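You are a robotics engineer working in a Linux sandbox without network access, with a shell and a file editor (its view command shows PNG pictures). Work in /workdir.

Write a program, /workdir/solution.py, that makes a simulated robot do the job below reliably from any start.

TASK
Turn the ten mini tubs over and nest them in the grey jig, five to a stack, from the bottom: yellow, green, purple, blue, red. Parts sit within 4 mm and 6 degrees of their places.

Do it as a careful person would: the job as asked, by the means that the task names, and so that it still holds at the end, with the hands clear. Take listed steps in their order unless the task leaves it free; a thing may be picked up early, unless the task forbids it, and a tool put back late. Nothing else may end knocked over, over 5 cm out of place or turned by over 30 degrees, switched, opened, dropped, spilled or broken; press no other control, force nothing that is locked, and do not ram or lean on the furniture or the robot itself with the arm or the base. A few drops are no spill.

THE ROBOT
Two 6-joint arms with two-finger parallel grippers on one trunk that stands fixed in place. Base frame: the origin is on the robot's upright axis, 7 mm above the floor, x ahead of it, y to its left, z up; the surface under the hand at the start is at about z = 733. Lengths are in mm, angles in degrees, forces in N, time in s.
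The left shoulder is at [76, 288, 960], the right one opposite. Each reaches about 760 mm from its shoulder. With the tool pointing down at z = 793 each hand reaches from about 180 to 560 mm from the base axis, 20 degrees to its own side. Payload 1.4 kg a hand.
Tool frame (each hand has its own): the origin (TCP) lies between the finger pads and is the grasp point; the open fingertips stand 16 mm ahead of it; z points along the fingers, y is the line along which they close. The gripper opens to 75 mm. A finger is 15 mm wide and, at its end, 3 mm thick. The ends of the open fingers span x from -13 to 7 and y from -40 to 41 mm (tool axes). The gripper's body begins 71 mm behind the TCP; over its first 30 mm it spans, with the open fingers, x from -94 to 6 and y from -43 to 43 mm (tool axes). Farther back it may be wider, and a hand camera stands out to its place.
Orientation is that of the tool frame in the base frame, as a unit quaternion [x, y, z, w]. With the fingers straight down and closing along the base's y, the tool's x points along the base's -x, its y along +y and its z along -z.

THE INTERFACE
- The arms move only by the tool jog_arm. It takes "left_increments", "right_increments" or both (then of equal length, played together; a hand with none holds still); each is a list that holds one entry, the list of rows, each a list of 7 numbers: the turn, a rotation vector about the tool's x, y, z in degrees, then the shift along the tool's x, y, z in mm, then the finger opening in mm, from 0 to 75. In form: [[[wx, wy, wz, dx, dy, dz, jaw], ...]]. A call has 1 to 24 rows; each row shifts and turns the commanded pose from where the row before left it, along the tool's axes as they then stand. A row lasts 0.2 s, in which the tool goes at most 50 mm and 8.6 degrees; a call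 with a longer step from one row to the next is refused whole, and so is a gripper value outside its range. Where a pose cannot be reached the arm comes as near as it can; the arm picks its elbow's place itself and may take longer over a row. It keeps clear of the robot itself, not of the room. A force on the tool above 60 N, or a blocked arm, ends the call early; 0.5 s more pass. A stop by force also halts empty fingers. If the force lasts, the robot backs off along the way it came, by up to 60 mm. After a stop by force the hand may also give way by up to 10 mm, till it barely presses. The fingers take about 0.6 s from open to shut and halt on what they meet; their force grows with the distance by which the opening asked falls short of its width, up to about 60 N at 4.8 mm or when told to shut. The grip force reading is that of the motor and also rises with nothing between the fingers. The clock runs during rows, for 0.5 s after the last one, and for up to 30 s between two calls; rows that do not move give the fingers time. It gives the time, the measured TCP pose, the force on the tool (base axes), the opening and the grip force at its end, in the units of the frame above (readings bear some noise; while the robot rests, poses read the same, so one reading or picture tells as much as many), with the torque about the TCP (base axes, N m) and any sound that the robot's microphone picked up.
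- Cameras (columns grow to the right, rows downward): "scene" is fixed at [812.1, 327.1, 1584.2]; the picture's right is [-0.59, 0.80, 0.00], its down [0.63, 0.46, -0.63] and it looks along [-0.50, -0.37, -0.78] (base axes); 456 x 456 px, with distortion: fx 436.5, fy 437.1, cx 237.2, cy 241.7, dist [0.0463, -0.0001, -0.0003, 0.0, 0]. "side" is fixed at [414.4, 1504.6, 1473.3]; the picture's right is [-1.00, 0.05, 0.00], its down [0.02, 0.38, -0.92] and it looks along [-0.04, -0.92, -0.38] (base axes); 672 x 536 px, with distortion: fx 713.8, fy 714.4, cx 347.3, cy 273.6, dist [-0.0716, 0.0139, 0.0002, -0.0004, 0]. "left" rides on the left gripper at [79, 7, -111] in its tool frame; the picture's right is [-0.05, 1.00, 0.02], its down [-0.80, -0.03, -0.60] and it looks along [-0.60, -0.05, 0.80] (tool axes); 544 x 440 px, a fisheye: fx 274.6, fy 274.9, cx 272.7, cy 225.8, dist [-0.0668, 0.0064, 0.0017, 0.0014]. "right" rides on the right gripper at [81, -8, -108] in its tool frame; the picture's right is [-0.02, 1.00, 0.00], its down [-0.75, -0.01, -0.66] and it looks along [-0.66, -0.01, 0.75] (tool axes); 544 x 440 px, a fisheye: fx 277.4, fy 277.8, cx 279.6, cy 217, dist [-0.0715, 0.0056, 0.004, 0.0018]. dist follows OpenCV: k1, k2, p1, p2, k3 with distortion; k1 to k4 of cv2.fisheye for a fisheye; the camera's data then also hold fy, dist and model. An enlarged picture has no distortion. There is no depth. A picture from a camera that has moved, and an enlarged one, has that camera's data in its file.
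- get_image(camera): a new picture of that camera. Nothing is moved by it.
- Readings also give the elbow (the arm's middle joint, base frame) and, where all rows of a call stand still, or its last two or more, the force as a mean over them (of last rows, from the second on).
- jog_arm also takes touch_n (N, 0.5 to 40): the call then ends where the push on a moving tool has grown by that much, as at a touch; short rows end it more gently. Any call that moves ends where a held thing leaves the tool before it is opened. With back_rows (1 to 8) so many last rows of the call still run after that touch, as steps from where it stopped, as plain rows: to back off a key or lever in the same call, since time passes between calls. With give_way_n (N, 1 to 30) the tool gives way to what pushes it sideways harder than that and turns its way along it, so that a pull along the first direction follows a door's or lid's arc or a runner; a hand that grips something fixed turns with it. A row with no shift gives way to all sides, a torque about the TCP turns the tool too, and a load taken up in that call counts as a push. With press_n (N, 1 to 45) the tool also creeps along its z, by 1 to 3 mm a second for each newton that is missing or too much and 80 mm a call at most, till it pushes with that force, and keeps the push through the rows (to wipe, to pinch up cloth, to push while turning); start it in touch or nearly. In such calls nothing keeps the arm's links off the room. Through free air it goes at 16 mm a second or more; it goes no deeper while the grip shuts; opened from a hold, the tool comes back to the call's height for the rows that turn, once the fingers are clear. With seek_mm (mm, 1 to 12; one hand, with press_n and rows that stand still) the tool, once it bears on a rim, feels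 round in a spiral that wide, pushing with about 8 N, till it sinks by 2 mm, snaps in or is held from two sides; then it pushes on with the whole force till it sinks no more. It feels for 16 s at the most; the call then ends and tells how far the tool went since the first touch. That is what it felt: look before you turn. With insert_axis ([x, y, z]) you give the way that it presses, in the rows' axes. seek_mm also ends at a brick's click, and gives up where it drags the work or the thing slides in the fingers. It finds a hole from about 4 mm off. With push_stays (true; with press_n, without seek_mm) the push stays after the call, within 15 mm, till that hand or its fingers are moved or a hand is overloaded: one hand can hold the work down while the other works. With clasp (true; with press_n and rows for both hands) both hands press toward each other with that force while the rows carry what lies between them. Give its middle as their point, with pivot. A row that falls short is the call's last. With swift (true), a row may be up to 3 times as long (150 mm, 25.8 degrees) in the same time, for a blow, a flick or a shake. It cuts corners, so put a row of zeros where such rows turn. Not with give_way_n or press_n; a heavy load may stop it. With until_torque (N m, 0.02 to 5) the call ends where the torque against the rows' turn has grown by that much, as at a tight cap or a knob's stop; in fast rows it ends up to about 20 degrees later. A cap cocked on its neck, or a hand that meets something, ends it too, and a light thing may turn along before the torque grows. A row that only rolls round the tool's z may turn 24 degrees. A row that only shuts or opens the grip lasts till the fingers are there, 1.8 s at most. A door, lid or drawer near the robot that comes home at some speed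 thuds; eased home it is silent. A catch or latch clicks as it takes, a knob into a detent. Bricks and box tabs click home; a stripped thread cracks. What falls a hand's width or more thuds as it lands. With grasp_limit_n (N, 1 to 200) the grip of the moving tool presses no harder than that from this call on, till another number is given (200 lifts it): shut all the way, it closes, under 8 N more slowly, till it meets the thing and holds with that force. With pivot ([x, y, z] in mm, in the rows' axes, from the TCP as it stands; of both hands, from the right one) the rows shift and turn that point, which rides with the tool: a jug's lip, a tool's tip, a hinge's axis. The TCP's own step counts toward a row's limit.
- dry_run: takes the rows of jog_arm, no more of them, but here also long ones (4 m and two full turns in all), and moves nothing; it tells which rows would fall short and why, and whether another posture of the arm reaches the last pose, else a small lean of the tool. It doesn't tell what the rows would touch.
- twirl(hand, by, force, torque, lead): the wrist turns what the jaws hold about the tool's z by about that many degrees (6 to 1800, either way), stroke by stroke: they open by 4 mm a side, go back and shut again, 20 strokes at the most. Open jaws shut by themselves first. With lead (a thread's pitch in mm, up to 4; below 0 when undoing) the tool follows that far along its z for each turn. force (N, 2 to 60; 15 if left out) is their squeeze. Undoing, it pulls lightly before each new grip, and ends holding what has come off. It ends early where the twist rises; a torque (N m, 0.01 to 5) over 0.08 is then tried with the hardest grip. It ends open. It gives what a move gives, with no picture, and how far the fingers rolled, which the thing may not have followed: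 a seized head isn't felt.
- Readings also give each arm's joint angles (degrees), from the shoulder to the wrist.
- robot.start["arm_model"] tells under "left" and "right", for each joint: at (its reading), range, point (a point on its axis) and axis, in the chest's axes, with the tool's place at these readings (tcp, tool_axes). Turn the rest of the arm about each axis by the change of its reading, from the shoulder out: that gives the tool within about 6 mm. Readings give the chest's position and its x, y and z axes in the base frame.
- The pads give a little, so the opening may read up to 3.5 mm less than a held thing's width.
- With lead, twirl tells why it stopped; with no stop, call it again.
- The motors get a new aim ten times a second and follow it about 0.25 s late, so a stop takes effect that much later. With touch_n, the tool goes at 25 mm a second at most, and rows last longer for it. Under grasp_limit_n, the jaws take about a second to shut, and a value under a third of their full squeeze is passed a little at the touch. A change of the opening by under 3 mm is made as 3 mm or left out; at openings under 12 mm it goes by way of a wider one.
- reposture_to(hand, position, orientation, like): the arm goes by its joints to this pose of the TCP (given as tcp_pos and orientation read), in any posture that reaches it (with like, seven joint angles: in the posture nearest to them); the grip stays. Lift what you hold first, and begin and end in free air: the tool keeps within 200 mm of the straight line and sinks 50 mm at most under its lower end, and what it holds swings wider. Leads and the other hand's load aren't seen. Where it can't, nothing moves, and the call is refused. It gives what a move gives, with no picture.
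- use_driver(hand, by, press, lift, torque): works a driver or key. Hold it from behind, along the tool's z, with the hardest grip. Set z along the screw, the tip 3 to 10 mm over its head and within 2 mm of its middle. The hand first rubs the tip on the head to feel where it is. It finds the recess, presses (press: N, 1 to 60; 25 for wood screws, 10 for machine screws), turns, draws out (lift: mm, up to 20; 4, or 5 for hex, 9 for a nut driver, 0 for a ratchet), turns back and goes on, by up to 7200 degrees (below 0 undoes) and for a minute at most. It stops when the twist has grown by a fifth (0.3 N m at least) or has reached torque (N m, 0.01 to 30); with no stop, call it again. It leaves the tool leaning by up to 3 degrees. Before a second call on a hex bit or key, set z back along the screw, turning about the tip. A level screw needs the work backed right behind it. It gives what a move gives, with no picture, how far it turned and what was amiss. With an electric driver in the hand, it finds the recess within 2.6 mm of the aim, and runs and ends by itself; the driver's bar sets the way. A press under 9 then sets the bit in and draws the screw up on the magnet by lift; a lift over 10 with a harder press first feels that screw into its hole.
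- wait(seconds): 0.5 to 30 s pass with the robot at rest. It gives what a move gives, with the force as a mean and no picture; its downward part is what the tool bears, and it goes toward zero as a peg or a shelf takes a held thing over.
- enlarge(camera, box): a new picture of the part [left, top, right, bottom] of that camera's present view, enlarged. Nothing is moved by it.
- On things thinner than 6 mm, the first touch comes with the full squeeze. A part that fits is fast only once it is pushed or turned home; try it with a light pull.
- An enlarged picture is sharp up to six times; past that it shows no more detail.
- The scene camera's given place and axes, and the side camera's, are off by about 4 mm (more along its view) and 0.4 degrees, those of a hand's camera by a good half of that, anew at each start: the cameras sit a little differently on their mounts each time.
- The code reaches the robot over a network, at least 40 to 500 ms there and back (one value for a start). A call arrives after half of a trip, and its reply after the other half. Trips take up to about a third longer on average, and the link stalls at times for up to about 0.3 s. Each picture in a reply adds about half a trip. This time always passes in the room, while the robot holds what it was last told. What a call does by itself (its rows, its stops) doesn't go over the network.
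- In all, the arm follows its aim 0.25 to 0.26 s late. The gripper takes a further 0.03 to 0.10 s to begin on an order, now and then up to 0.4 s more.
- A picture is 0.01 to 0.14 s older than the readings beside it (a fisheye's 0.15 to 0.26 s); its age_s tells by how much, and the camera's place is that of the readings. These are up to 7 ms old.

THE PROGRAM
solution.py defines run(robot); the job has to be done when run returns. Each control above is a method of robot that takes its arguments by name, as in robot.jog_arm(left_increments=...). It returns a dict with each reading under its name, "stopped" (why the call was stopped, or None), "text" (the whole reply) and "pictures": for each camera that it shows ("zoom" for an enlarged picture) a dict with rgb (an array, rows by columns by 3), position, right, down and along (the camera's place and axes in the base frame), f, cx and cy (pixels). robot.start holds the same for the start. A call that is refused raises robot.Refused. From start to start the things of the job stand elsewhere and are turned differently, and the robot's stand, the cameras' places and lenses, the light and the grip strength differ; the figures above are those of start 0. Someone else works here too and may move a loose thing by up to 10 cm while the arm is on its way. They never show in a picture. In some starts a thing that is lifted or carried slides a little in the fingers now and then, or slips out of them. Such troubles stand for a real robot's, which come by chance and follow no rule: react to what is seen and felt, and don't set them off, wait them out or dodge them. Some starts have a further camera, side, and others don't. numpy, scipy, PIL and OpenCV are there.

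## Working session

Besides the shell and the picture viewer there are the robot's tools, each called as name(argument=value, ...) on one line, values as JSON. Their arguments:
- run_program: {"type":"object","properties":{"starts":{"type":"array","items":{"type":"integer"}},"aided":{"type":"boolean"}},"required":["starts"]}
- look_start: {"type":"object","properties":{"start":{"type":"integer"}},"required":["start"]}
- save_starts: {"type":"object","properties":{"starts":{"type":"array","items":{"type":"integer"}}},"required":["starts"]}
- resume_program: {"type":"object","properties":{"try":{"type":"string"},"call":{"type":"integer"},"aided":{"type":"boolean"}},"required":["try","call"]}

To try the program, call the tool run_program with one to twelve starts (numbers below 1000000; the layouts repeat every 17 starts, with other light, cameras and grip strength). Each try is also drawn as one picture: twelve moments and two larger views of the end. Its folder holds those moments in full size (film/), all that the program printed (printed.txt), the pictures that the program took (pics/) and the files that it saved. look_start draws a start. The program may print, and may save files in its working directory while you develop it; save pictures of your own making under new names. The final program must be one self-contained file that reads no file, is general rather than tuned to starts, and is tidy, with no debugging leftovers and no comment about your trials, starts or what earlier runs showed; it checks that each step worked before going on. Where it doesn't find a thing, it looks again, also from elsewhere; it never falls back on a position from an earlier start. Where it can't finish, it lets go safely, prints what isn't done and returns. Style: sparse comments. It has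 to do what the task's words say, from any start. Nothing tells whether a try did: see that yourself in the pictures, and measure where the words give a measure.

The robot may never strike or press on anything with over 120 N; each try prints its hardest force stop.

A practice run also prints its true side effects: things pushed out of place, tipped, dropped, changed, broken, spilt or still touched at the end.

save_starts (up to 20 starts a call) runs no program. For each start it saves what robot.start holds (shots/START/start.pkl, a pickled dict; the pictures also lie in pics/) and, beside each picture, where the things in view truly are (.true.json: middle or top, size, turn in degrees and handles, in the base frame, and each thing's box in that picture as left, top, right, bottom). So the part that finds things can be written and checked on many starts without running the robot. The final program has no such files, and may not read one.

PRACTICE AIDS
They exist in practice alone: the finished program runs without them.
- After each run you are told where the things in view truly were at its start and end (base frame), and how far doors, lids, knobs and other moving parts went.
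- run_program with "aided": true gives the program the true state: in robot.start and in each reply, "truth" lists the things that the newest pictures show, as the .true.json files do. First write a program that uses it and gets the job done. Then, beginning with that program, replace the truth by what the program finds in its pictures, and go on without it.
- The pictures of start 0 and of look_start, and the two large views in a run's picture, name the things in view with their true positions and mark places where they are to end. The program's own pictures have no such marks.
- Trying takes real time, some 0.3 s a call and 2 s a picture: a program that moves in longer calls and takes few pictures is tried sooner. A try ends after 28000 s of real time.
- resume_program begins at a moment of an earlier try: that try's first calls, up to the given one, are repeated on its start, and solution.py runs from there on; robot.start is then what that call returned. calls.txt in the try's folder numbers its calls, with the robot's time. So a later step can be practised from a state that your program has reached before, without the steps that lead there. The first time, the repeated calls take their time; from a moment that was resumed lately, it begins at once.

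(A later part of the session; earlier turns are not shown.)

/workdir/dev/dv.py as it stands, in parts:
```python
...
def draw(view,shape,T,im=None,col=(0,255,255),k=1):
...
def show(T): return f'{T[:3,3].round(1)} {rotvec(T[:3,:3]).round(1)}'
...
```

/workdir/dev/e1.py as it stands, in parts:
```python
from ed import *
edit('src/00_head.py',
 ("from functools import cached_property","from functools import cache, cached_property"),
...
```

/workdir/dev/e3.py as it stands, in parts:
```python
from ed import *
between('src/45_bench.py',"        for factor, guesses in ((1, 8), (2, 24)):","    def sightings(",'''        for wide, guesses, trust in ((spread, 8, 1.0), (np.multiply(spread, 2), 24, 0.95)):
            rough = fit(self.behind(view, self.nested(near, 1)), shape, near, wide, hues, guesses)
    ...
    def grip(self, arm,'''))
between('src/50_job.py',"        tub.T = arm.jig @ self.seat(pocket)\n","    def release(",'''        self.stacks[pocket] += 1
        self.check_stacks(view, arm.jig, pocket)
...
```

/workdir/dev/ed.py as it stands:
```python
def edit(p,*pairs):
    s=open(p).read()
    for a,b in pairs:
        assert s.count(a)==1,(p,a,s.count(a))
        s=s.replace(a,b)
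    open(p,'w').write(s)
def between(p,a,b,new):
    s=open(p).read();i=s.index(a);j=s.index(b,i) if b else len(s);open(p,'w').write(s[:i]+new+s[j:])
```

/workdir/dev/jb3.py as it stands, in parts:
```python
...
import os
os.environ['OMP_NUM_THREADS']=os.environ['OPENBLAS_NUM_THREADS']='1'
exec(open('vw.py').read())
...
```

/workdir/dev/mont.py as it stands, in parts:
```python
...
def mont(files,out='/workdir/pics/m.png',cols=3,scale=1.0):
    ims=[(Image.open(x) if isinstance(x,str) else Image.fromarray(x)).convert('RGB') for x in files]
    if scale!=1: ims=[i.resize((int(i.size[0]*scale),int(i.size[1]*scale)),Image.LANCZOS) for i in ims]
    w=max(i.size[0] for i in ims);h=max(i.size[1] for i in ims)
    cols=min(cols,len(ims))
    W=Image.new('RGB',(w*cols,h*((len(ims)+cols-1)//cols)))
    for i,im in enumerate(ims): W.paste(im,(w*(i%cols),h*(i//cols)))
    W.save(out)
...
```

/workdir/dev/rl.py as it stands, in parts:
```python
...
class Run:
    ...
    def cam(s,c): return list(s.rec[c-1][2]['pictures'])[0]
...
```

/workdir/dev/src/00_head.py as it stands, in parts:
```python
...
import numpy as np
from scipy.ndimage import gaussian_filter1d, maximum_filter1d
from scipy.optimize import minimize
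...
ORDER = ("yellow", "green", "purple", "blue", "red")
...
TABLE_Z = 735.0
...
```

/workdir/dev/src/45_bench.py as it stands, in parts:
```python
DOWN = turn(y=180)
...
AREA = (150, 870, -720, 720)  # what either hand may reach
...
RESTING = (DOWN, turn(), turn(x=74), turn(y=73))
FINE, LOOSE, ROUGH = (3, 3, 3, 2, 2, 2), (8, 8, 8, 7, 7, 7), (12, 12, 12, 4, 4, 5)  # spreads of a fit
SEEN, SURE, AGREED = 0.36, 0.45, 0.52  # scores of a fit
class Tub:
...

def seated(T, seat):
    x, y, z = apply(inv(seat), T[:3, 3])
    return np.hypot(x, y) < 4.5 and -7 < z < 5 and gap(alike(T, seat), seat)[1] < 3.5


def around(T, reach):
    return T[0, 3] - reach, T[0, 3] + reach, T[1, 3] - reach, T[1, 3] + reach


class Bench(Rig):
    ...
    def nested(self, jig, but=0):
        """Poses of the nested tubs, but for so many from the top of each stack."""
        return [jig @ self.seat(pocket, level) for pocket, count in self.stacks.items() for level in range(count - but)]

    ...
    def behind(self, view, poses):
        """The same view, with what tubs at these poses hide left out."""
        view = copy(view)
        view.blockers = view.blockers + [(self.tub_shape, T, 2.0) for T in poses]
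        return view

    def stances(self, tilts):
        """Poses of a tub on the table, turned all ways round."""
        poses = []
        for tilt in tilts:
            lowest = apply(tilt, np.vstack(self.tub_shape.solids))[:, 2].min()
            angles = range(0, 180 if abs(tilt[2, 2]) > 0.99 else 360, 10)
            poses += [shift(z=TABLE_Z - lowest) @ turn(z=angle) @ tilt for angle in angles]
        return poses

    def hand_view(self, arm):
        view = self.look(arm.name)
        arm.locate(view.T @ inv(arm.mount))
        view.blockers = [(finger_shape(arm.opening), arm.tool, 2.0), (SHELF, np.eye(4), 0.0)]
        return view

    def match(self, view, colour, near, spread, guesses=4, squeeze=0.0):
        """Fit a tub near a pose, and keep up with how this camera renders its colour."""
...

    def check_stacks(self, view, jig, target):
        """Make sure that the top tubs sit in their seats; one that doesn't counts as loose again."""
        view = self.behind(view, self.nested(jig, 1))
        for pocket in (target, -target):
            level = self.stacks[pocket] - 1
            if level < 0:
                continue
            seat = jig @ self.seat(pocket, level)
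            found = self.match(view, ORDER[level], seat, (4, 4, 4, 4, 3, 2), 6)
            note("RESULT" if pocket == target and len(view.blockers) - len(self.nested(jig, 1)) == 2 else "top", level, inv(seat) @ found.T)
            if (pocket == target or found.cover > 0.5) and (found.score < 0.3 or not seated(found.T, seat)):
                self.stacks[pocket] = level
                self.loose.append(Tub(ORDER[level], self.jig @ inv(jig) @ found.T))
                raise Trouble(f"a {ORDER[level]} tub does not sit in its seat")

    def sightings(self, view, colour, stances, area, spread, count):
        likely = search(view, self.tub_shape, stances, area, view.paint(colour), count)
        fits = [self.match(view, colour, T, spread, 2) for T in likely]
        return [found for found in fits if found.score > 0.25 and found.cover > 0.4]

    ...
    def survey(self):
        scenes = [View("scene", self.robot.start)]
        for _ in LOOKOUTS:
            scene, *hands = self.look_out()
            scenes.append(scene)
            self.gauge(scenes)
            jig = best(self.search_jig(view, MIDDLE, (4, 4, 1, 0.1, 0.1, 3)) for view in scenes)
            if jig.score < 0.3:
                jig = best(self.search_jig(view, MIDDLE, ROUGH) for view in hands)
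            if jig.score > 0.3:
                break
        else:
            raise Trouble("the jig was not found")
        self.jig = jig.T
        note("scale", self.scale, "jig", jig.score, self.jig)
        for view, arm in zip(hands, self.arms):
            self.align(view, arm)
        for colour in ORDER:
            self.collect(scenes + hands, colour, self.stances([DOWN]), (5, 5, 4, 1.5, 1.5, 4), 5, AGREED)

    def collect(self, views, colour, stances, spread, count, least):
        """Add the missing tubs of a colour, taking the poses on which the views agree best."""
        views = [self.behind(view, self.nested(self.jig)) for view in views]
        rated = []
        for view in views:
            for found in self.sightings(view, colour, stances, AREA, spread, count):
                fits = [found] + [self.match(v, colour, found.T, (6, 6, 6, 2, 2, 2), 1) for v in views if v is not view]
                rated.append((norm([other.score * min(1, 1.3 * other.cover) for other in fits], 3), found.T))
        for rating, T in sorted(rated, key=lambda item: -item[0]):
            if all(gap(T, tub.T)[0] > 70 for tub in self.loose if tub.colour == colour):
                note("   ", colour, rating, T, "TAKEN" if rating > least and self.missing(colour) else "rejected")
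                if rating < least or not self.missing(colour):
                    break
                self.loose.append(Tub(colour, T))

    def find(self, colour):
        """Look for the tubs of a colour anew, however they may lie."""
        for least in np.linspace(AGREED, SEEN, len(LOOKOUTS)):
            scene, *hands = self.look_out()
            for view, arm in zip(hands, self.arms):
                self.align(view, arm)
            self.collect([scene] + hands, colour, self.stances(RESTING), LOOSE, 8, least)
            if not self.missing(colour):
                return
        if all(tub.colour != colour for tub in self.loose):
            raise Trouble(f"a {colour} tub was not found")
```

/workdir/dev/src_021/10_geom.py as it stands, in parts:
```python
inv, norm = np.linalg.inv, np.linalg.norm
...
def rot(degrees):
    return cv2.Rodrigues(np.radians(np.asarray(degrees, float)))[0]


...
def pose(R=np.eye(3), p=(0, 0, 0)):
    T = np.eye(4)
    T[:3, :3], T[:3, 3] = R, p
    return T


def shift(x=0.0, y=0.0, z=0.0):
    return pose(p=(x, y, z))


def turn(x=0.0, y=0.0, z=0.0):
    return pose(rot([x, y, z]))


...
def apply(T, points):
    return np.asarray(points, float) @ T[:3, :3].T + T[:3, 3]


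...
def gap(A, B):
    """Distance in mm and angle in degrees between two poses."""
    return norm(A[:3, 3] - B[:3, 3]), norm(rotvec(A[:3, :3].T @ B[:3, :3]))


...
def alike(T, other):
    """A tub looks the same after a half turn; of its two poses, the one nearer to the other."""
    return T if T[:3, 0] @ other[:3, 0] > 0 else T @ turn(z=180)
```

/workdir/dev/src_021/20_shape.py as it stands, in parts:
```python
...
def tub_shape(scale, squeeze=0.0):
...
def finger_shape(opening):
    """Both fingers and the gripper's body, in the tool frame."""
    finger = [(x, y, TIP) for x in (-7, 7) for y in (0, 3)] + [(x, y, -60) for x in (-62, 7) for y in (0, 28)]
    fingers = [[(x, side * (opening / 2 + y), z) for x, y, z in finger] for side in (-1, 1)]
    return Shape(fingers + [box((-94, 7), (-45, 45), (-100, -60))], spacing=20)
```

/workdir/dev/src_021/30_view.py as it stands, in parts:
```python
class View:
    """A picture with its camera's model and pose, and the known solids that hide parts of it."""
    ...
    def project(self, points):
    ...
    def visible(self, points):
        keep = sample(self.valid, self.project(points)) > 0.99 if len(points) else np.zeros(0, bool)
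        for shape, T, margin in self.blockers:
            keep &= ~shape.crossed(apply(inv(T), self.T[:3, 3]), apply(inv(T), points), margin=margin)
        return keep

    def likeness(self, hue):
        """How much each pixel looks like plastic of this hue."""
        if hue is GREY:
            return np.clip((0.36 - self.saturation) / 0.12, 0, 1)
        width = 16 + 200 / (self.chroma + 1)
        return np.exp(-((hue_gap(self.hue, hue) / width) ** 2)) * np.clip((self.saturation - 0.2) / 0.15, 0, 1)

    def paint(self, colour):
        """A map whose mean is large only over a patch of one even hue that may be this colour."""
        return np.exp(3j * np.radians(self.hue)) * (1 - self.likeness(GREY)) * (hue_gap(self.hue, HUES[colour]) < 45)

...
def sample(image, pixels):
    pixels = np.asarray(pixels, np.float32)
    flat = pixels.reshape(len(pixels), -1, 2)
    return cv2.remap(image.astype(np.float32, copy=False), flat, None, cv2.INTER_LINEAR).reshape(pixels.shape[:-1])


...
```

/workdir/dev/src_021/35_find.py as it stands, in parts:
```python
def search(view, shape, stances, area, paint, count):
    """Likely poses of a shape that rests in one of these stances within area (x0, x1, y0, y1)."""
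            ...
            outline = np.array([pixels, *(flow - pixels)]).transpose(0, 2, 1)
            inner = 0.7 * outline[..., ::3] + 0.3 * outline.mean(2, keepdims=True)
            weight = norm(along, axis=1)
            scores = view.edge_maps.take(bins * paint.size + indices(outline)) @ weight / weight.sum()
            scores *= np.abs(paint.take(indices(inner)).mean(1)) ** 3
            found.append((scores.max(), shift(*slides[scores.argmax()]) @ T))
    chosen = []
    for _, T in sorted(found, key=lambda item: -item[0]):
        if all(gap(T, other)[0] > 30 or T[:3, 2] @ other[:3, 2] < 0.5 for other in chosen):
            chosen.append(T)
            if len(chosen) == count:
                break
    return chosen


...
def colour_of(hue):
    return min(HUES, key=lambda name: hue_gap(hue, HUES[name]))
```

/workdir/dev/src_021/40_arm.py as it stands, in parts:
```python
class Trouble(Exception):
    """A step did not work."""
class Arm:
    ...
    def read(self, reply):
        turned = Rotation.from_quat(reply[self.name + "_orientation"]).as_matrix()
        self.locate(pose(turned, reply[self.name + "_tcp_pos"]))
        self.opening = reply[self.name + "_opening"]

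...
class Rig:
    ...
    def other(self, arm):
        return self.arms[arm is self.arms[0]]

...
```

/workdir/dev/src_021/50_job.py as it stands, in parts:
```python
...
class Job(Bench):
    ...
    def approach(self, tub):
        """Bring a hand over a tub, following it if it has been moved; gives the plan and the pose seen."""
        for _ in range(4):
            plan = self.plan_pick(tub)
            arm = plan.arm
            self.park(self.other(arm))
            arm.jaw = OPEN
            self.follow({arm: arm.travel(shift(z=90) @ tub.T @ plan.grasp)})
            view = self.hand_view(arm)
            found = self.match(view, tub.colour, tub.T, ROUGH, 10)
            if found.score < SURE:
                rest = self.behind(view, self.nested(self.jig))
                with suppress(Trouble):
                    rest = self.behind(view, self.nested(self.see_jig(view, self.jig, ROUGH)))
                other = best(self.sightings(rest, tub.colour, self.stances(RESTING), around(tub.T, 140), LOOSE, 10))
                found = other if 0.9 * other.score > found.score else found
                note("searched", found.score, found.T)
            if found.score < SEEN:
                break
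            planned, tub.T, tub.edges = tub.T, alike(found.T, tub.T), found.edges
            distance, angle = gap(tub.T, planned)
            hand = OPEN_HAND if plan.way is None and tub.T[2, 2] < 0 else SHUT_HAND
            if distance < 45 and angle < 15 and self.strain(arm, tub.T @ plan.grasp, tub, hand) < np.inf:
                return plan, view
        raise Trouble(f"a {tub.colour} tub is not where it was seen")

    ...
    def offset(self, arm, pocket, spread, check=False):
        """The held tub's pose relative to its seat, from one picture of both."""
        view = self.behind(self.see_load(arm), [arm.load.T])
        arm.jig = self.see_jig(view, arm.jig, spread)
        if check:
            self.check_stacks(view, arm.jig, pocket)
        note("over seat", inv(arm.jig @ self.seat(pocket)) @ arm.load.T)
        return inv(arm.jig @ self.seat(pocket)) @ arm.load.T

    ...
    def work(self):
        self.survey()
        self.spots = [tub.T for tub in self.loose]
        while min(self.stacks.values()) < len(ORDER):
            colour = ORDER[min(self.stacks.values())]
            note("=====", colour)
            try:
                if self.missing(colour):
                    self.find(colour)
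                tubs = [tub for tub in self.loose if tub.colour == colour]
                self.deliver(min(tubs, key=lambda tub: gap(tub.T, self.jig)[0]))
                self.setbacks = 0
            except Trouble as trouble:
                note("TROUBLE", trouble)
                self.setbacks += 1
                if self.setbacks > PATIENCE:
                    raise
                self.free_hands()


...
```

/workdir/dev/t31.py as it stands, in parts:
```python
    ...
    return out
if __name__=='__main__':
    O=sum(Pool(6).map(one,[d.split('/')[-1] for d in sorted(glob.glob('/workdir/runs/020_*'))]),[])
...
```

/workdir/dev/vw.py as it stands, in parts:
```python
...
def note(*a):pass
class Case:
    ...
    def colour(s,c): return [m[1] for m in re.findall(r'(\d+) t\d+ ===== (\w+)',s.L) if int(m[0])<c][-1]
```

```bash
cd /workdir/dev; cat > e.py <<'EOF'
from ed import *
p='src/45_bench.py'
between(p,'def seated','def around','''def seated(T, seat, slack=1.0):
    x, y, z = apply(inv(seat), T[:3, 3]) / slack
    return np.hypot(x, y) < 4.5 and -7 < z < 5 and gap(alike(T, seat), seat)[1] < 3.5 * slack


''')
between(p,'    def check_stacks','    def sightings','''    def check_stack(self, view, jig, pocket, slack):
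        """Make sure that the top tub sits in its seat; if it doesn't, it counts as loose again."""
        level = self.stacks[pocket] - 1
        if level < 0:
            return
        seat = jig @ self.seat(pocket, level)
        found = self.match(self.behind(view, self.nested(jig, 1)), ORDER[level], seat, (4, 4, 4, 4, 3, 2), 6)
        note("RESULT" if slack == 1 else "top", level, inv(seat) @ found.T)
        if found.score < 0.3 or not seated(found.T, seat, slack):
            self.stacks[pocket] = level
            self.loose.append(Tub(ORDER[level], self.jig @ inv(jig) @ found.T))
            raise Trouble(f"a {ORDER[level]} tub does not sit in its seat")

''')
edit('src/50_job.py',('''            self.check_stacks(view, arm.jig, pocket)
        note''','''            self.check_stack(view, arm.jig, pocket, slack=2)
        note'''),('''        self.check_stacks(view, arm.jig, pocket)

''','''        self.check_stack(view, arm.jig, pocket, slack=1)
        self.check_stack(view, arm.jig, -pocket, slack=2)

'''),('''                self.setbacks = 0
            except''','''                if sum(self.stacks.values()) > most:
                    most, self.setbacks = sum(self.stacks.values()), 0
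            except'''),('''        self.spots = [tub.T for tub in self.loose]
''','''        self.spots, most = [tub.T for tub in self.loose], 0
'''))
EOF
python3 e.py; ./build.sh; for s in 34 36 37 38 40 42 45 48; do echo "## $s"; grep -E "DROP|TAKEN|rejected|RESULT|does not sit" ../runs/021_start$s/log.txt | awk '$1>8' | cut -c1-120 | sed 's/  */ /g' | awk '{if ($0 ~ /RESULT/) printf "R%s ", $4; else print}'; done
```

```text
1285 ../solution.py
unused []
## 34
R0  47 t111 DROP yellow base [550.2 -124.3 963.8][30.5 139.2 73.7]
 57 t124 yellow 0.614 [606.5 -26.1 763.7][0.6 -0.3 49.9] TAKEN
 57 t124 yellow 0.41 [355.4 -159.2 814.1][-60.6 65.1 62.7] rejected
 68 t154 TROUBLE a yellow tub does not sit in its seat
R0  98 t209 yellow 0.771 [490.5 90.1 765.7][-0.3 -1.3 49.0] TAKEN
 98 t209 yellow 0.3 [381.4 -149.1 767.9][5.6 104.3 132.5] rejected
109 t238 TROUBLE a yellow tub does not sit in its seat
R0 137 t294 TROUBLE a yellow tub does not sit in its seat
R0 165 t349 TROUBLE a yellow tub does not sit in its seat
R0 194 t406 TROUBLE a yellow tub does not sit in its seat
R0 222 t461 TROUBLE a yellow tub does not sit in its seat
R0 250 t516 TROUBLE a yellow tub does not sit in its seat
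R0 278 t572 TROUBLE a yellow tub does not sit in its seat
R0 306 t627 TROUBLE a yellow tub does not sit in its seat
R0 R0 360 t732 green 0.673 [260.3 -161.5 756.4][122.9 -129.0 2.5] TAKEN
370 t757 DROP green base [276.8 -144.5 929.2][-127.5 126.7 2.3]
380 t770 green 0.629 [256.1 -149.0 759.4][-132.2 119.8 -6.3] TAKEN
R1 437 t895 DROP green rim [451.8 -11.4 974.5][7.5 -104.5 139.3]
448 t910 green 0.828 [358.1 78.0 757.8][-0.9 -0.5 3.1] TAKEN
448 t910 green 0.426 [377.0 -20.1 784.1][59.3 49.5 -78.4] rejected
R1 488 t1002 DROP purple rim [451.7 -47.9 946.7][-9.1 -67.1 -159.8]
499 t1018 purple 0.326 [438.5 -37.3 768.9][12.1 110.5 121.4] rejected
504 t1031 purple 0.34 [451.9 -202.0 752.7][129.9 -124.0 -2.2] rejected
509 t1042 purple 0.301 [444.7 -178.0 761.8][52.0 58.8 92.0] rejected
514 t1054 purple 0.358 [376.5 -65.4 791.8][-51.8 56.2 64.5] rejected
563 t1156 purple 0.268 [464.9 57.9 771.8][42.8 -173.4 -9.0] rejected
568 t1169 purple 0.215 [400.1 88.9 787.4][-36.6 63.1 50.9] rejected
573 t1179 purple 0.367 [411.1 75.1 799.2][-57.4 43.4 94.6] rejected
578 t1191 purple 0.452 [396.6 -70.6 792.0][7.4 101.7 142.0] TAKEN
595 t1235 purple 0.251 [368.9 -71.8 784.0][-45.2 58.0 67.0] rejected
600 t1247 purple 0.437 [398.6 123.4 799.6][39.7 60.4 -44.5] rejected
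605 t1258 purple 0.368 [396.5 -68.5 787.6][4.1 98.5 135.6] rejected
610 t1270 purple 0.51 [372.8 -67.4 789.6][-49.5 58.4 72.9] TAKEN
624 t1308 purple 0.257 [369.7 -74.7 782.0][-46.4 57.2 67.7] rejected
629 t1320 purple 0.326 [406.0 80.6 791.6][-74.7 38.1 74.9] rejected
634 t1330 purple 0.431 [395.6 -66.8 791.1][5.0 93.5 141.8] TAKEN
634 t1330 purple 0.359 [403.3 75.4 796.5][-64.4 39.2 88.0] rejected
## 36
 28 t85 DROP yellow rim [551.8 -173.6 897.8][5.0 -1.1 167.9]
 38 t98 yellow 0.828 [542.0 -155.5 776.8][-0.1 -1.1 159.9] TAKEN
 38 t98 yellow 0.382 [710.4 -676.4 757.7][-0.8 178.0 -9.8] rejected
R0 R0 115 t287 DROP green rim [595.9 -74.3 974.5][-7.5 18.4 170.2]
126 t304 green 0.369 [573.2 -57.2 788.9][65.0 48.4 -81.7] rejected
131 t317 green 0.301 [622.3 -52.7 790.7][93.9 -18.9 -147.1] rejected
136 t326 green 0.345 [603.9 -68.0 773.6][80.0 -10.2 -6.2] rejected
141 t339 green 0.368 [599.7 -69.6 793.0][58.7 49.6 -94.9] TAKEN
152 t367 green 0.363 [575.8 -59.4 788.9][64.1 47.2 -81.8] rejected
157 t380 green 0.311 [622.0 -54.2 790.3][94.4 -22.5 -148.1] rejected
162 t389 green 0.349 [604.1 -68.0 773.8][80.3 -10.5 -6.1] rejected
167 t402 green 0.37 [598.1 -67.3 797.8][59.4 48.1 -93.2] TAKEN
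184 t454 green 0.376 [574.3 -57.1 788.7][65.6 47.7 -80.6] rejected
189 t467 green 0.307 [622.2 -53.8 790.3][94.4 -21.3 -147.9] rejected
194 t476 green 0.352 [573.1 -55.8 789.6][66.3 47.8 -80.8] rejected
199 t488 green 0.336 [601.3 -69.6 793.9][60.6 46.5 -92.0] rejected
217 t529 green 0.632 [511.2 286.2 753.2][175.6 -38.5 2.9] TAKEN
217 t529 green 0.384 [578.6 -61.7 788.0][63.4 46.9 -83.2] rejected
222 t542 green 0.324 [604.8 -69.9 791.8][61.2 46.1 -88.3] rejected
227 t550 green 0.352 [605.0 -71.4 771.6][77.9 -9.8 -9.2] rejected
232 t562 green 0.332 [607.6 -78.4 766.2][73.1 -9.5 -9.8] rejected
257 t623 TROUBLE a yellow tub does not sit in its seat
## 37
 27 t76 DROP yellow rim [558.6 -50.6 840.0][1.6 -8.8 174.4]
 38 t90 yellow 0.678 [510.9 -56.3 782.7][-0.3 0.1 147.3] TAKEN
R0 R0 115 t239 DROP green rim [548.8 91.4 882.7][2.0 -0.7 178.5]
126 t253 green 0.377 [568.2 117.8 764.6][-4.2 8.0 173.6] rejected
131 t265 green 0.299 [552.9 40.4 763.6][4.8 -95.7 -149.8] rejected
136 t274 green 0.301 [553.0 40.4 763.6][4.9 -95.7 -149.6] rejected
141 t284 green 0.265 [562.5 59.9 766.3][73.3 0.2 -2.4] rejected
180 t361 green 0.382 [569.4 119.3 763.5][-3.9 8.2 173.8] rejected
185 t373 green 0.288 [552.8 40.3 763.5][4.6 -95.8 -149.8] rejected
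190 t382 green 0.287 [552.7 40.3 763.6][3.9 -95.9 -149.9] rejected
195 t394 green 0.267 [556.6 104.5 761.8][0.5 126.4 127.6] rejected
206 t421 TROUBLE a yellow tub does not sit in its seat
239 t496 yellow 0.534 [540.9 -17.9 778.5][4.9 0.4 1.6] TAKEN
250 t523 TROUBLE a yellow tub does not sit in its seat
## 38
 15 t46 DROP yellow base [515.7 20.5 984.1][-14.5 142.0 -85.6]
 28 t63 yellow 0.771 [462.8 -146.7 770.9][4.1 3.1 101.2] TAKEN
R0  57 t121 DROP yellow base [459.3 -312.9 937.1][-15.0 -177.5 -2.8]
 67 t131 yellow 0.811 [432.9 -312.7 762.0][-178.9 17.0 -1.3] TAKEN
 67 t131 yellow 0.446 [382.3 -70.1 770.1][3.3 106.6 141.2] rejected
R0 118 t244 green 0.9 [275.3 -42.8 754.2][-122.3 131.0 -3.6] TAKEN
140 t297 DROP green rim [431.0 2.1 1020.8][10.4 128.4 125.5]
151 t312 green 0.503 [343.4 -58.7 768.3][12.8 87.1 151.2] rejected
156 t324 green 0.412 [358.7 3.7 807.7][57.1 54.1 -80.3] rejected
161 t338 green 0.503 [345.4 -56.4 769.4][8.4 85.3 153.3] TAKEN
161 t338 green 0.29 [451.7 -89.0 763.8][58.9 74.4 88.9] rejected
178 t386 green 0.515 [343.4 -58.9 767.1][12.5 85.0 152.4] rejected
183 t397 green 0.528 [346.6 -54.2 771.5][8.8 84.9 153.2] TAKEN
183 t397 green 0.413 [380.6 -0.2 803.0][-37.8 49.4 85.8] rejected
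194 t424 green 0.374 [385.4 -17.1 784.7][59.2 52.7 -86.3] rejected
199 t436 green 0.529 [347.1 -52.2 773.7][8.3 85.8 152.7] TAKEN
199 t436 green 0.304 [440.8 -105.5 764.9][-150.3 74.2 -4.0] rejected
## 40
 29 t74 DROP yellow rim [460.7 35.6 919.6][-1.9 -63.3 161.8]
 40 t88 yellow 0.51 [604.4 -130.5 799.9][-10.2 63.4 15.3] rejected
 45 t111 yellow 0.5 [604.5 -130.5 799.6][-10.3 63.4 15.2] TAKEN
 45 t111 yellow 0.353 [335.4 33.6 796.1][-12.0 54.1 40.1] rejected
 60 t161 yellow 0.363 [616.0 382.5 774.3][51.8 81.6 108.1] rejected
 65 t186 yellow 0.496 [604.8 -131.0 799.4][-9.9 63.5 15.9] TAKEN
 65 t186 yellow 0.368 [312.5 43.3 796.7][67.5 43.6 -87.1] rejected
 81 t244 yellow 0.511 [605.1 -131.3 799.2][-9.5 63.6 16.5] rejected
 86 t271 yellow 0.49 [604.5 -130.4 799.8][-10.6 63.4 14.7] TAKEN
 86 t271 yellow 0.343 [817.1 -290.1 775.6][61.7 -23.3 -31.6] rejected
101 t325 yellow 0.345 [326.2 24.3 779.6][69.9 -15.8 -18.5] rejected
106 t351 yellow 0.497 [604.4 -130.4 799.9][-10.5 63.4 14.8] TAKEN
106 t351 yellow 0.374 [310.8 44.4 800.8][70.9 42.0 -88.1] rejected
## 42
R0  58 t133 DROP yellow rim [465.8 38.4 932.1][7.3 -43.8 -174.1]
 69 t146 yellow 0.792 [433.6 170.7 777.5][47.7 -57.7 -57.8] TAKEN
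 69 t146 yellow 0.408 [448.9 -27.4 767.8][-0.8 80.4 160.2] rejected
 84 t199 yellow 0.656 [513.3 213.4 770.9][38.0 74.1 104.1] TAKEN
 84 t199 yellow 0.386 [358.0 128.5 757.0][-2.0 2.1 95.9] rejected
 98 t249 yellow 0.64 [486.6 196.9 770.4][12.2 24.3 126.7] TAKEN
 98 t249 yellow 0.444 [223.0 515.6 761.6][3.0 7.0 91.2] rejected
116 t304 yellow 0.884 [463.5 153.3 775.0][0.7 -0.7 142.7] TAKEN
116 t304 yellow 0.424 [255.3 563.3 769.3][3.8 -109.8 -134.6] rejected
127 t351 TROUBLE a yellow tub does not sit in its seat
## 45
 15 t49 DROP yellow base [572.1 17.6 972.8][-11.9 152.1 -72.8]
 26 t64 yellow 0.571 [575.3 92.7 765.2][-2.3 2.0 104.9] TAKEN
R0  68 t140 yellow 0.902 [511.9 -426.3 764.7][-177.6 26.5 -2.5] TAKEN
 68 t140 yellow 0.371 [472.9 -18.8 768.3][9.5 94.5 139.6] rejected
R0 R1 R1 171 t358 DROP purple base [519.3 -17.9 1021.7][24.6 131.8 106.0]
182 t374 purple 0.512 [541.6 207.5 761.0][-4.4 6.6 65.8] rejected
187 t384 purple 0.748 [525.1 179.5 769.4][3.0 -1.7 69.8] TAKEN
R2 225 t467 DROP purple rim [431.1 2.7 1040.7][2.4 -122.7 127.0]
236 t481 purple 0.688 [292.5 -98.3 771.6][72.9 3.0 3.2] TAKEN
236 t481 purple 0.25 [352.4 -142.7 770.4][29.8 -99.6 -116.2] rejected
251 t513 purple 0.662 [287.6 -26.5 774.4][72.0 7.7 7.7] TAKEN
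266 t548 purple 0.786 [283.1 41.3 783.5][66.8 -2.0 1.3] TAKEN
281 t580 purple 0.751 [282.8 88.0 763.6][-0.8 -9.7 178.0] TAKEN
## 48
 27 t72 DROP yellow rim [447.5 -137.9 865.6][-2.3 -1.1 168.8]
 38 t85 yellow 0.901 [388.9 -78.7 779.5][18.8 -107.0 -143.0] TAKEN
 38 t85 yellow 0.324 [383.3 -406.1 806.7][53.5 48.0 -87.6] rejected
 53 t125 yellow 0.828 [392.3 -96.2 779.7][-17.3 -9.1 3.7] TAKEN
 53 t125 yellow 0.367 [429.4 -167.9 757.1][-169.1 10.5 -4.0] rejected
R0  97 t214 DROP yellow rim [440.7 -22.8 1049.7][5.1 126.9 123.4]
108 t229 yellow 0.72 [358.8 -58.2 767.2][-1.0 -4.0 27.2] TAKEN
108 t229 yellow 0.402 [443.6 -150.6 769.8][71.7 -9.6 -0.2] rejected
R0 R1 182 t384 DROP green rim [476.5 -45.9 927.0][-3.4 -64.1 149.8]
193 t397 green 0.367 [506.4 27.0 769.6][61.7 -3.4 -10.0] rejected
198 t405 green 0.42 [492.2 11.2 777.2][6.1 83.9 138.9] rejected
203 t415 green 0.498 [518.8 73.7 756.9][-10.6 6.8 151.9] TAKEN
203 t415 green 0.408 [450.6 -14.5 785.4][56.8 47.7 -89.9] rejected
214 t439 green 0.229 [439.0 -55.8 766.6][71.7 -12.4 -16.3] rejected
219 t445 green 0.33 [510.6 -68.7 767.6][7.0 106.3 131.8] rejected
224 t454 green 0.415 [493.2 13.7 774.5][5.9 84.2 138.2] TAKEN
224 t454 green 0.35 [493.0 -65.1 771.9][1.9 107.8 131.7] rejected
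239 t486 green 0.38 [462.9 -83.8 765.3][69.6 -11.7 -21.8] rejected
244 t496 green 0.27 [431.8 -63.9 760.5][65.0 -6.3 -4.6] rejected
249 t504 green 0.372 [475.8 -75.3 767.1][64.4 -12.9 -12.1] rejected
254 t512 green 0.602 [459.6 -54.2 781.6][61.4 -13.1 -16.0] TAKEN
272 t553 green 0.527 [491.3 -51.8 767.2][60.0 5.4 15.6] TAKEN
272 t553 green 0.263 [554.2 0.4 764.4][3.4 -1.0 65.3] rejected
```

```bash
cd /workdir/dev; cat > e.py <<'EOF'
from ed import *
p='src/45_bench.py'
between(p,'    def stances','    def hand_view','''    def stances(self, tilts, height=None):
        """Poses of a tub on the table or with its middle at some height, turned all ways round."""
        poses = []
        for tilt in tilts:
            z = height or TABLE_Z - apply(tilt, np.vstack(self.tub_shape.solids))[:, 2].min()
            angles = range(0, 180 if abs(tilt[2, 2]) > 0.99 else 360, 10)
            poses += [shift(z=z) @ turn(z=angle) @ tilt for angle in angles]
        return poses

''')
edit(p,('''FINE, LOOSE''','''TUMBLED = [turn(x=a) @ turn(z=b) for a in range(0, 181, 15) for b in np.arange(0, 179, 15 / (np.sin(np.radians(a)) + 1e-6))]
FINE, LOOSE'''),
('''            self.collect(scenes + hands, colour, self.stances([DOWN]), (5, 5, 4, 1.5, 1.5, 4), 5, AGREED)''',
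'''            self.collect(scenes + hands, colour, [(self.stances([DOWN]), AREA)], (5, 5, 4, 1.5, 1.5, 4), AGREED)'''),
('''    def sightings(self, view, colour, stances, area, spread, count):
        likely = search(view, self.tub_shape, stances, area, view.paint(colour), count)
''','''    def sightings(self, view, colour, places, spread):
        """Fits of a tub in some places, each given by its stances and its area."""
        likely = [T for place in places for T in search(view, self.tub_shape, *place, view.paint(colour), 6)]
'''),
('''    def collect(self, views, colour, stances, spread, count, least):''','''    def collect(self, views, colour, places, spread, least):'''),
('''        views = [self.behind(view, self.nested(self.jig)) for view in views]
''',''),
('''self.sightings(view, colour, stances, AREA, spread, count)''','''self.sightings(view, colour, places, spread)'''),
('''    def find(self''','''    def perches(self, views, colour):
        """Places for a tub that lies on other things: where all views show its colour."""
        grid = np.mgrid[AREA[0] : AREA[1] : 18, AREA[2] : AREA[3] : 18, TABLE_Z + 10 : TABLE_Z + 180 : 18]
        points, filled = grid.reshape(3, -1).T, 1.0
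        for view in views:
            like = sample(view.likeness(self.hues[view.camera][colour]), view.project(points))
            filled *= np.where(view.visible(points), like, 0.5)
        filled = gaussian_filter(filled.reshape(grid.shape[1:]), 1.2, mode="constant").ravel()
        for _ in range(3):
            middle = points[filled.argmax()]
            note("perch", middle, filled.max())
            filled[norm(points - middle, axis=1) < 80] = 0
            yield self.stances(TUMBLED, middle[2]), around(shift(*middle), 36)

    def find(self'''),
('''            self.collect([scene] + hands, colour, self.stances(RESTING), LOOSE, 8, least)
''','''            views = [self.behind(view, self.nested(self.jig)) for view in (scene, *hands)]
            self.collect(views, colour, [(self.stances(RESTING), AREA), *self.perches(views, colour)], LOOSE, least)
'''))
edit('src/00_head.py',('import gaussian_filter1d','import gaussian_filter, gaussian_filter1d'))
edit('src/35_find.py',('gap(T, other)[0] > 30 or T[:3, 2] @ other[:3, 2] < 0.5 for','max(gap(alike(T, other), other)) > 30 for'))
edit('src/50_job.py',('self.stances(RESTING), around(tub.T, 140), LOOSE, 10)','[(self.stances(RESTING), around(tub.T, 140))], LOOSE)'))
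EOF
python3 e.py; cat > fb.py <<'EOF'
import os
os.environ['OMP_NUM_THREADS']=os.environ['OPENBLAS_NUM_THREADS']='1'
exec(open('vw.py').read())
cv2.setNumThreads(1)
from multiprocessing import Pool
def parse(s):
    a,b=[np.array(x.split(),float) for x in re.findall(r'\[([^\]]*)\]',s)[:2]];return pose(rot(b),a)
CASES=[(34,499,(2,2)),(34,504,(2,2)),(36,126,(1,1)),(36,131,(1,1)),(37,126,(1,1)),(37,136,(1,1)),(38,151,(1,1)),(38,161,(1,1)),(40,40,(0,0)),(40,45,(0,0)),(42,69,(0,1)),(42,98,(0,1)),(48,38,(0,0)),(48,193,(1,2)),(48,198,(1,2)),(48,203,(1,2)),(45,182,(2,2)),(45,26,(0,0))]
def one(case):
    global note
    n,c,st=case;C=Case(f'021_start{n}');j=C.j;R=C.R;j.stacks={1:st[0],-1:st[1]};out=[]
    j.jig=parse(re.search(r'scale .*',C.L)[0]);colour=C.colour(c)
    for g in R.fits:
        if 0<g['call']<=c:
            for h in g['hue']:
                if h is not None: j.hues[R.cam(g['call'])][colour_of(h)]=h
    views=[C.view(k) for k in (c-2,c-1,c)]
    s0=View('scene',R.start)
    for m in re.findall(rf'\n +\d t\d+ +{colour} .*TAKEN',C.L): j.match(s0,colour,parse(m),FINE)
    for v,a in zip(views[1:],j.arms):
        sk=parse([m for m in re.findall(rf'(\d+) t\d+ skew {a.name}(.*)',C.L) if int(m[0])<=c][-1][1]);v.T=v.T@sk
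        v.blockers[0]=(finger_shape(75),v.T@inv(a.mount),2.)
    views=[j.behind(v,j.nested(j.jig)) for v in views]
    note=lambda *a: out.append(' '.join(show(x) if getattr(x,'shape',0)==(4,4) else (f'{x:.2f}' if isinstance(x,(float,np.floating)) else str(x)) for x in a))
    t=time.time();j.missing=lambda c:3-len(j.loose)
    j.collect(views,colour,[(j.stances(RESTING),AREA),*j.perches(views,colour)],LOOSE,0.3)
    ims=[];T=min([t.T for t in j.loose[:2]] or [j.jig],key=lambda T:gap(T,j.jig)[0]>200)
    for v in views:
        im=draw(v,j.tub_shape,T,k=2,col=(255,255,255));x,y=(v.project(T[:3,3])*2).astype(int).clip(0,870);r=140
        im=np.pad(im,((r,r),(r,r),(0,0)))[y:y+2*r,x:x+2*r].copy();cv2.putText(im,f'{n}:{c}',(5,20),0,0.6,(255,255,255),2);ims.append(im)
    return f'## {case} {colour} {time.time()-t:.0f}s\n'+'\n'.join(out),ims
if __name__=='__main__':
  with Pool(2) as p: Rs=p.map(one,[c for c in CASES if len(sys.argv)<2 or str(c[0]) in sys.argv[1:]],1)
  for s,_ in Rs: print(s)
  mont(sum((i for _,i in Rs),[]),cols=9,scale=0.7)
EOF
time python3 fb.py
```

```text
## (34, 499, (2, 2)) purple 16s
perch [366. -90. 817.] 0.51
perch [258. 162. 781.] 0.42
perch [240. 216. 853.] 0.34
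    purple 0.84 [252.7 149.2 773.7] [  -2.2 -179.6   -1.8] TAKEN
    purple 0.62 [401.3 -78.6 817.7] [ -0.2  36.1 163.3] TAKEN
    purple 0.60 [235.3 212.7 862. ] [-101.4  -91.9  -42.9] TAKEN
    purple 0.28 [ 457.2 -220.   779.8] [-11.6 175.1  -3.1] rejected
## (34, 504, (2, 2)) purple 17s
perch [258. 144. 763.] 0.71
perch [ 420. -108.  817.] 0.37
perch [420. -36. 871.] 0.17
    purple 0.97 [256.9 148.1 764.8] [178.   -3.2  -0.7] TAKEN
    purple 0.47 [ 432.6 -120.5  815.5] [81.5 40.6 98.9] TAKEN
    purple 0.43 [395.  -34.1 870.6] [-120.1  -82.6  -33.6] TAKEN
    purple 0.32 [ 451.7 -203.4  753.3] [-129.4  122.6    5.2] rejected
## (36, 126, (1, 1)) green 16s
perch [582. -54. 817.] 0.57
perch [510. 306. 763.] 0.22
perch [474. 324. 835.] 0.18
    green 0.67 [577.1 -43.9 809.8] [-33.7   3.7 -12.7] TAKEN
    green 0.55 [526.4 313.1 772.8] [ -35.9 -174.4   -2.6] TAKEN
    green 0.39 [502.6 312.1 839.5] [ 88.8 -31.2  -5.8] TAKEN
    green 0.38 [446.7 354.4 841. ] [ 37.2 -89.8  87.2] rejected
## (36, 131, (1, 1)) green 14s
perch [510. 306. 763.] 0.26
perch [582. -36. 835.] 0.22
perch [546.  18. 889.] 0.15
    green 0.65 [538.5 299.5 755.7] [175.7 -37.1   2.7] TAKEN
    green 0.47 [565.5  -2.1 890.1] [ 44.9 -76.6  79.2] TAKEN
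    green 0.43 [588.4 -44.1 837.4] [ 22.6 -78.9 105.9] TAKEN
    green 0.31 [607.3 -74.5 768.2] [ 76.8 -10.1  -9.2] rejected
## (37, 126, (1, 1)) green 13s
perch [438. 432. 763.] 0.32
perch [366. 432. 799.] 0.25
perch [ 186. -666.  853.] 0.12
    green 0.78 [427.7 426.2 765.8] [ -8.2 179.1  -0.1] TAKEN
    green 0.37 [565.1 108.8 767.9] [-2.3 -0.9 -1.3] TAKEN
## (37, 136, (1, 1)) green 21s
perch [402. 414. 763.] 0.41
perch [510.  90. 817.] 0.20
perch [474. 450. 763.] 0.19
    green 0.93 [429.2 424.  762.3] [ -7.6 179.    1.5] TAKEN
    green 0.42 [536.9  92.1 818.6] [-138.9  -11.9   -2.1] TAKEN
    green 0.33 [553.3  39.6 762.8] [   5.3  -95.4 -150. ] TAKEN
## (38, 151, (1, 1)) green 17s
perch [366.   0. 817.] 0.55
perch [258. 396. 763.] 0.14
perch [420.  36. 763.] 0.13
    green 0.84 [375.1   3.6 809.3] [-39.    1.5  -4.2] TAKEN
    green 0.80 [251.9 379.5 761.3] [ -26.7 -175.9   -4.3] TAKEN
    green 0.52 [343.7 -58.3 767.6] [ 12.5  84.7 152.6] TAKEN
    green 0.19 [415.9  50.  763.6] [ 69.5 -29.9  -9.5] rejected
## (38, 161, (1, 1)) green 15s
perch [366.   0. 817.] 0.57
perch [366.  72. 871.] 0.26
perch [276. 396. 763.] 0.14
    green 0.76 [372.6  -2.9 814.3] [  1.9  59.2 164. ] TAKEN
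    green 0.59 [342.4  91.4 884.5] [-113.3 -110.4  -32. ] TAKEN
    green 0.59 [399.3  51.  861.2] [ -16.6 -130.7   69.5] TAKEN
    green 0.50 [343.6 -57.5 768.2] [ 12.1  84.6 152.5] rejected
## (40, 40, (0, 0)) yellow 34s
perch [ 582. -252.  781.] 0.42
perch [330.  18. 781.] 0.36
perch [ 510. -342.  871.] 0.35
    yellow 0.71 [320.3  45.4 800.2] [ 18.1 -88.  101.2] TAKEN
    yellow 0.65 [ 565.  -265.9  763.4] [  -0.3 -179.8    1.8] TAKEN
    yellow 0.42 [ 604.7 -129.7  798.1] [-10.6  63.6  15.8] TAKEN
    yellow 0.36 [ 535.6 -312.1  868.2] [-177.4   -0.3    2.6] rejected
## (40, 45, (0, 0)) yellow 33s
perch [330.   0. 799.] 0.41
perch [ 564. -270.  781.] 0.34
perch [ 528. -342.  871.] 0.28
    yellow 0.67 [320.3  44.  800.2] [ 17.4 -88.7 100.6] TAKEN
    yellow 0.60 [ 561.2 -266.7  766.2] [179.5   0.7  -0.6] TAKEN
    yellow 0.50 [ 604.9 -129.4  798.3] [-10.6  63.4  14.8] TAKEN
    yellow 0.35 [327.8 -19.4 769.2] [  73.8 -163.3   -1.2] rejected
## (42, 69, (0, 1)) yellow 39s
perch [420. 180. 781.] 0.54
perch [402.  54. 871.] 0.38
perch [456. -18. 799.] 0.26
    yellow 0.80 [433.3 170.6 777.5] [ 47.7 -57.7 -57.8] TAKEN
    yellow 0.49 [443.1 -11.7 798. ] [-109.1  -85.8  -36.5] TAKEN
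    yellow 0.44 [392.5  18.2 870.8] [ -83.4   44.9 -104.6] TAKEN
    yellow 0.39 [463.3 412.8 788.4] [-44.   67.5  52.2] rejected
## (42, 98, (0, 1)) yellow 36s
perch [456. 198. 781.] 0.40
perch [510. 252. 745.] 0.21
perch [438. -18. 799.] 0.16
    yellow 0.65 [484.  196.7 773.7] [ 12.6  26.2 126.3] TAKEN
    yellow 0.55 [455.1 -27.6 795.7] [143.8  -0.1   2.1] TAKEN
    yellow 0.44 [223.1 515.6 761.6] [ 2.8  7.  90.8] TAKEN
    yellow 0.40 [221.7 442.5 786.1] [-52.3  64.4  85.3] rejected
## (48, 38, (0, 0)) yellow 18s
perch [ 420. -450.  763.] 0.25
perch [420. -72. 763.] 0.23
perch [222. 630. 835.] 0.12
    yellow 0.92 [388.9 -78.9 779.4] [  18.7 -107.  -143. ] TAKEN
    yellow 0.74 [ 409.9 -453.4  766.9] [ 12.1 178.3  -1.9] TAKEN
    yellow 0.30 [250.6 -96.3 766.4] [ 50.6 -67.  -91.7] rejected
## (48, 193, (1, 2)) green 14s
perch [474. -18. 817.] 0.46
perch [402. -54. 817.] 0.13
perch [672. 540. 853.] 0.12
    green 0.79 [470.4 -25.6 818.9] [ -6.9 -54.2 158.8] TAKEN
    green 0.38 [517.6  10.7 768.7] [  8.5  95.1 127.9] TAKEN
    green 0.35 [508.6 -68.7 767.1] [  1.1 107.1 132.1] TAKEN
## (48, 198, (1, 2)) green 7s
perch [474. -18. 817.] 0.54
perch [222. 630. 835.] 0.12
perch [312. 648. 853.] 0.12
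    green 0.84 [470.1 -25.8 818. ] [ -7.2 -54.4 159. ] TAKEN
## (48, 203, (1, 2)) green 8s
perch [474. -18. 817.] 0.51
perch [690. 630. 835.] 0.12
perch [780. 630. 835.] 0.12
    green 0.79 [470.6 -25.6 818.9] [ -7.1 -54.3 158.8] TAKEN
    green 0.51 [511.   65.6 765.6] [ -3.7  15.8 159.4] TAKEN
    green 0.35 [500.4 -65.8 769.3] [77.8 -5.5  7.9] TAKEN
## (45, 182, (2, 2)) purple 17s
perch [348. 198. 763.] 0.68
perch [294. 162. 817.] 0.22
perch [312.  90. 871.] 0.21
    purple 1.03 [347.5 187.9 768.3] [-177.4   10.4   -2.4] TAKEN
    purple 0.53 [311.2 137.3 816.6] [  -5.8 -137.4 -115.1] TAKEN
    purple 0.47 [278.5  94.1 869.2] [  -5.3 -154.5  -89.3] TAKEN
    purple 0.44 [540.3 203.6 758.7] [-0.6  2.5 68.7] rejected
## (45, 26, (0, 0)) yellow 20s
perch [ 492. -414.  781.] 0.51
perch [ 564. -450.  763.] 0.26
perch [564.  90. 763.] 0.17
    yellow 0.94 [ 515.6 -421.7  763.3] [-178.6   21.6   -2.7] TAKEN
    yellow 0.60 [593.6 114.8 764.2] [   1.6 -137.4   16.8] TAKEN
real	3m4.271s
user	5m58.956s
sys	0m0.942s
```

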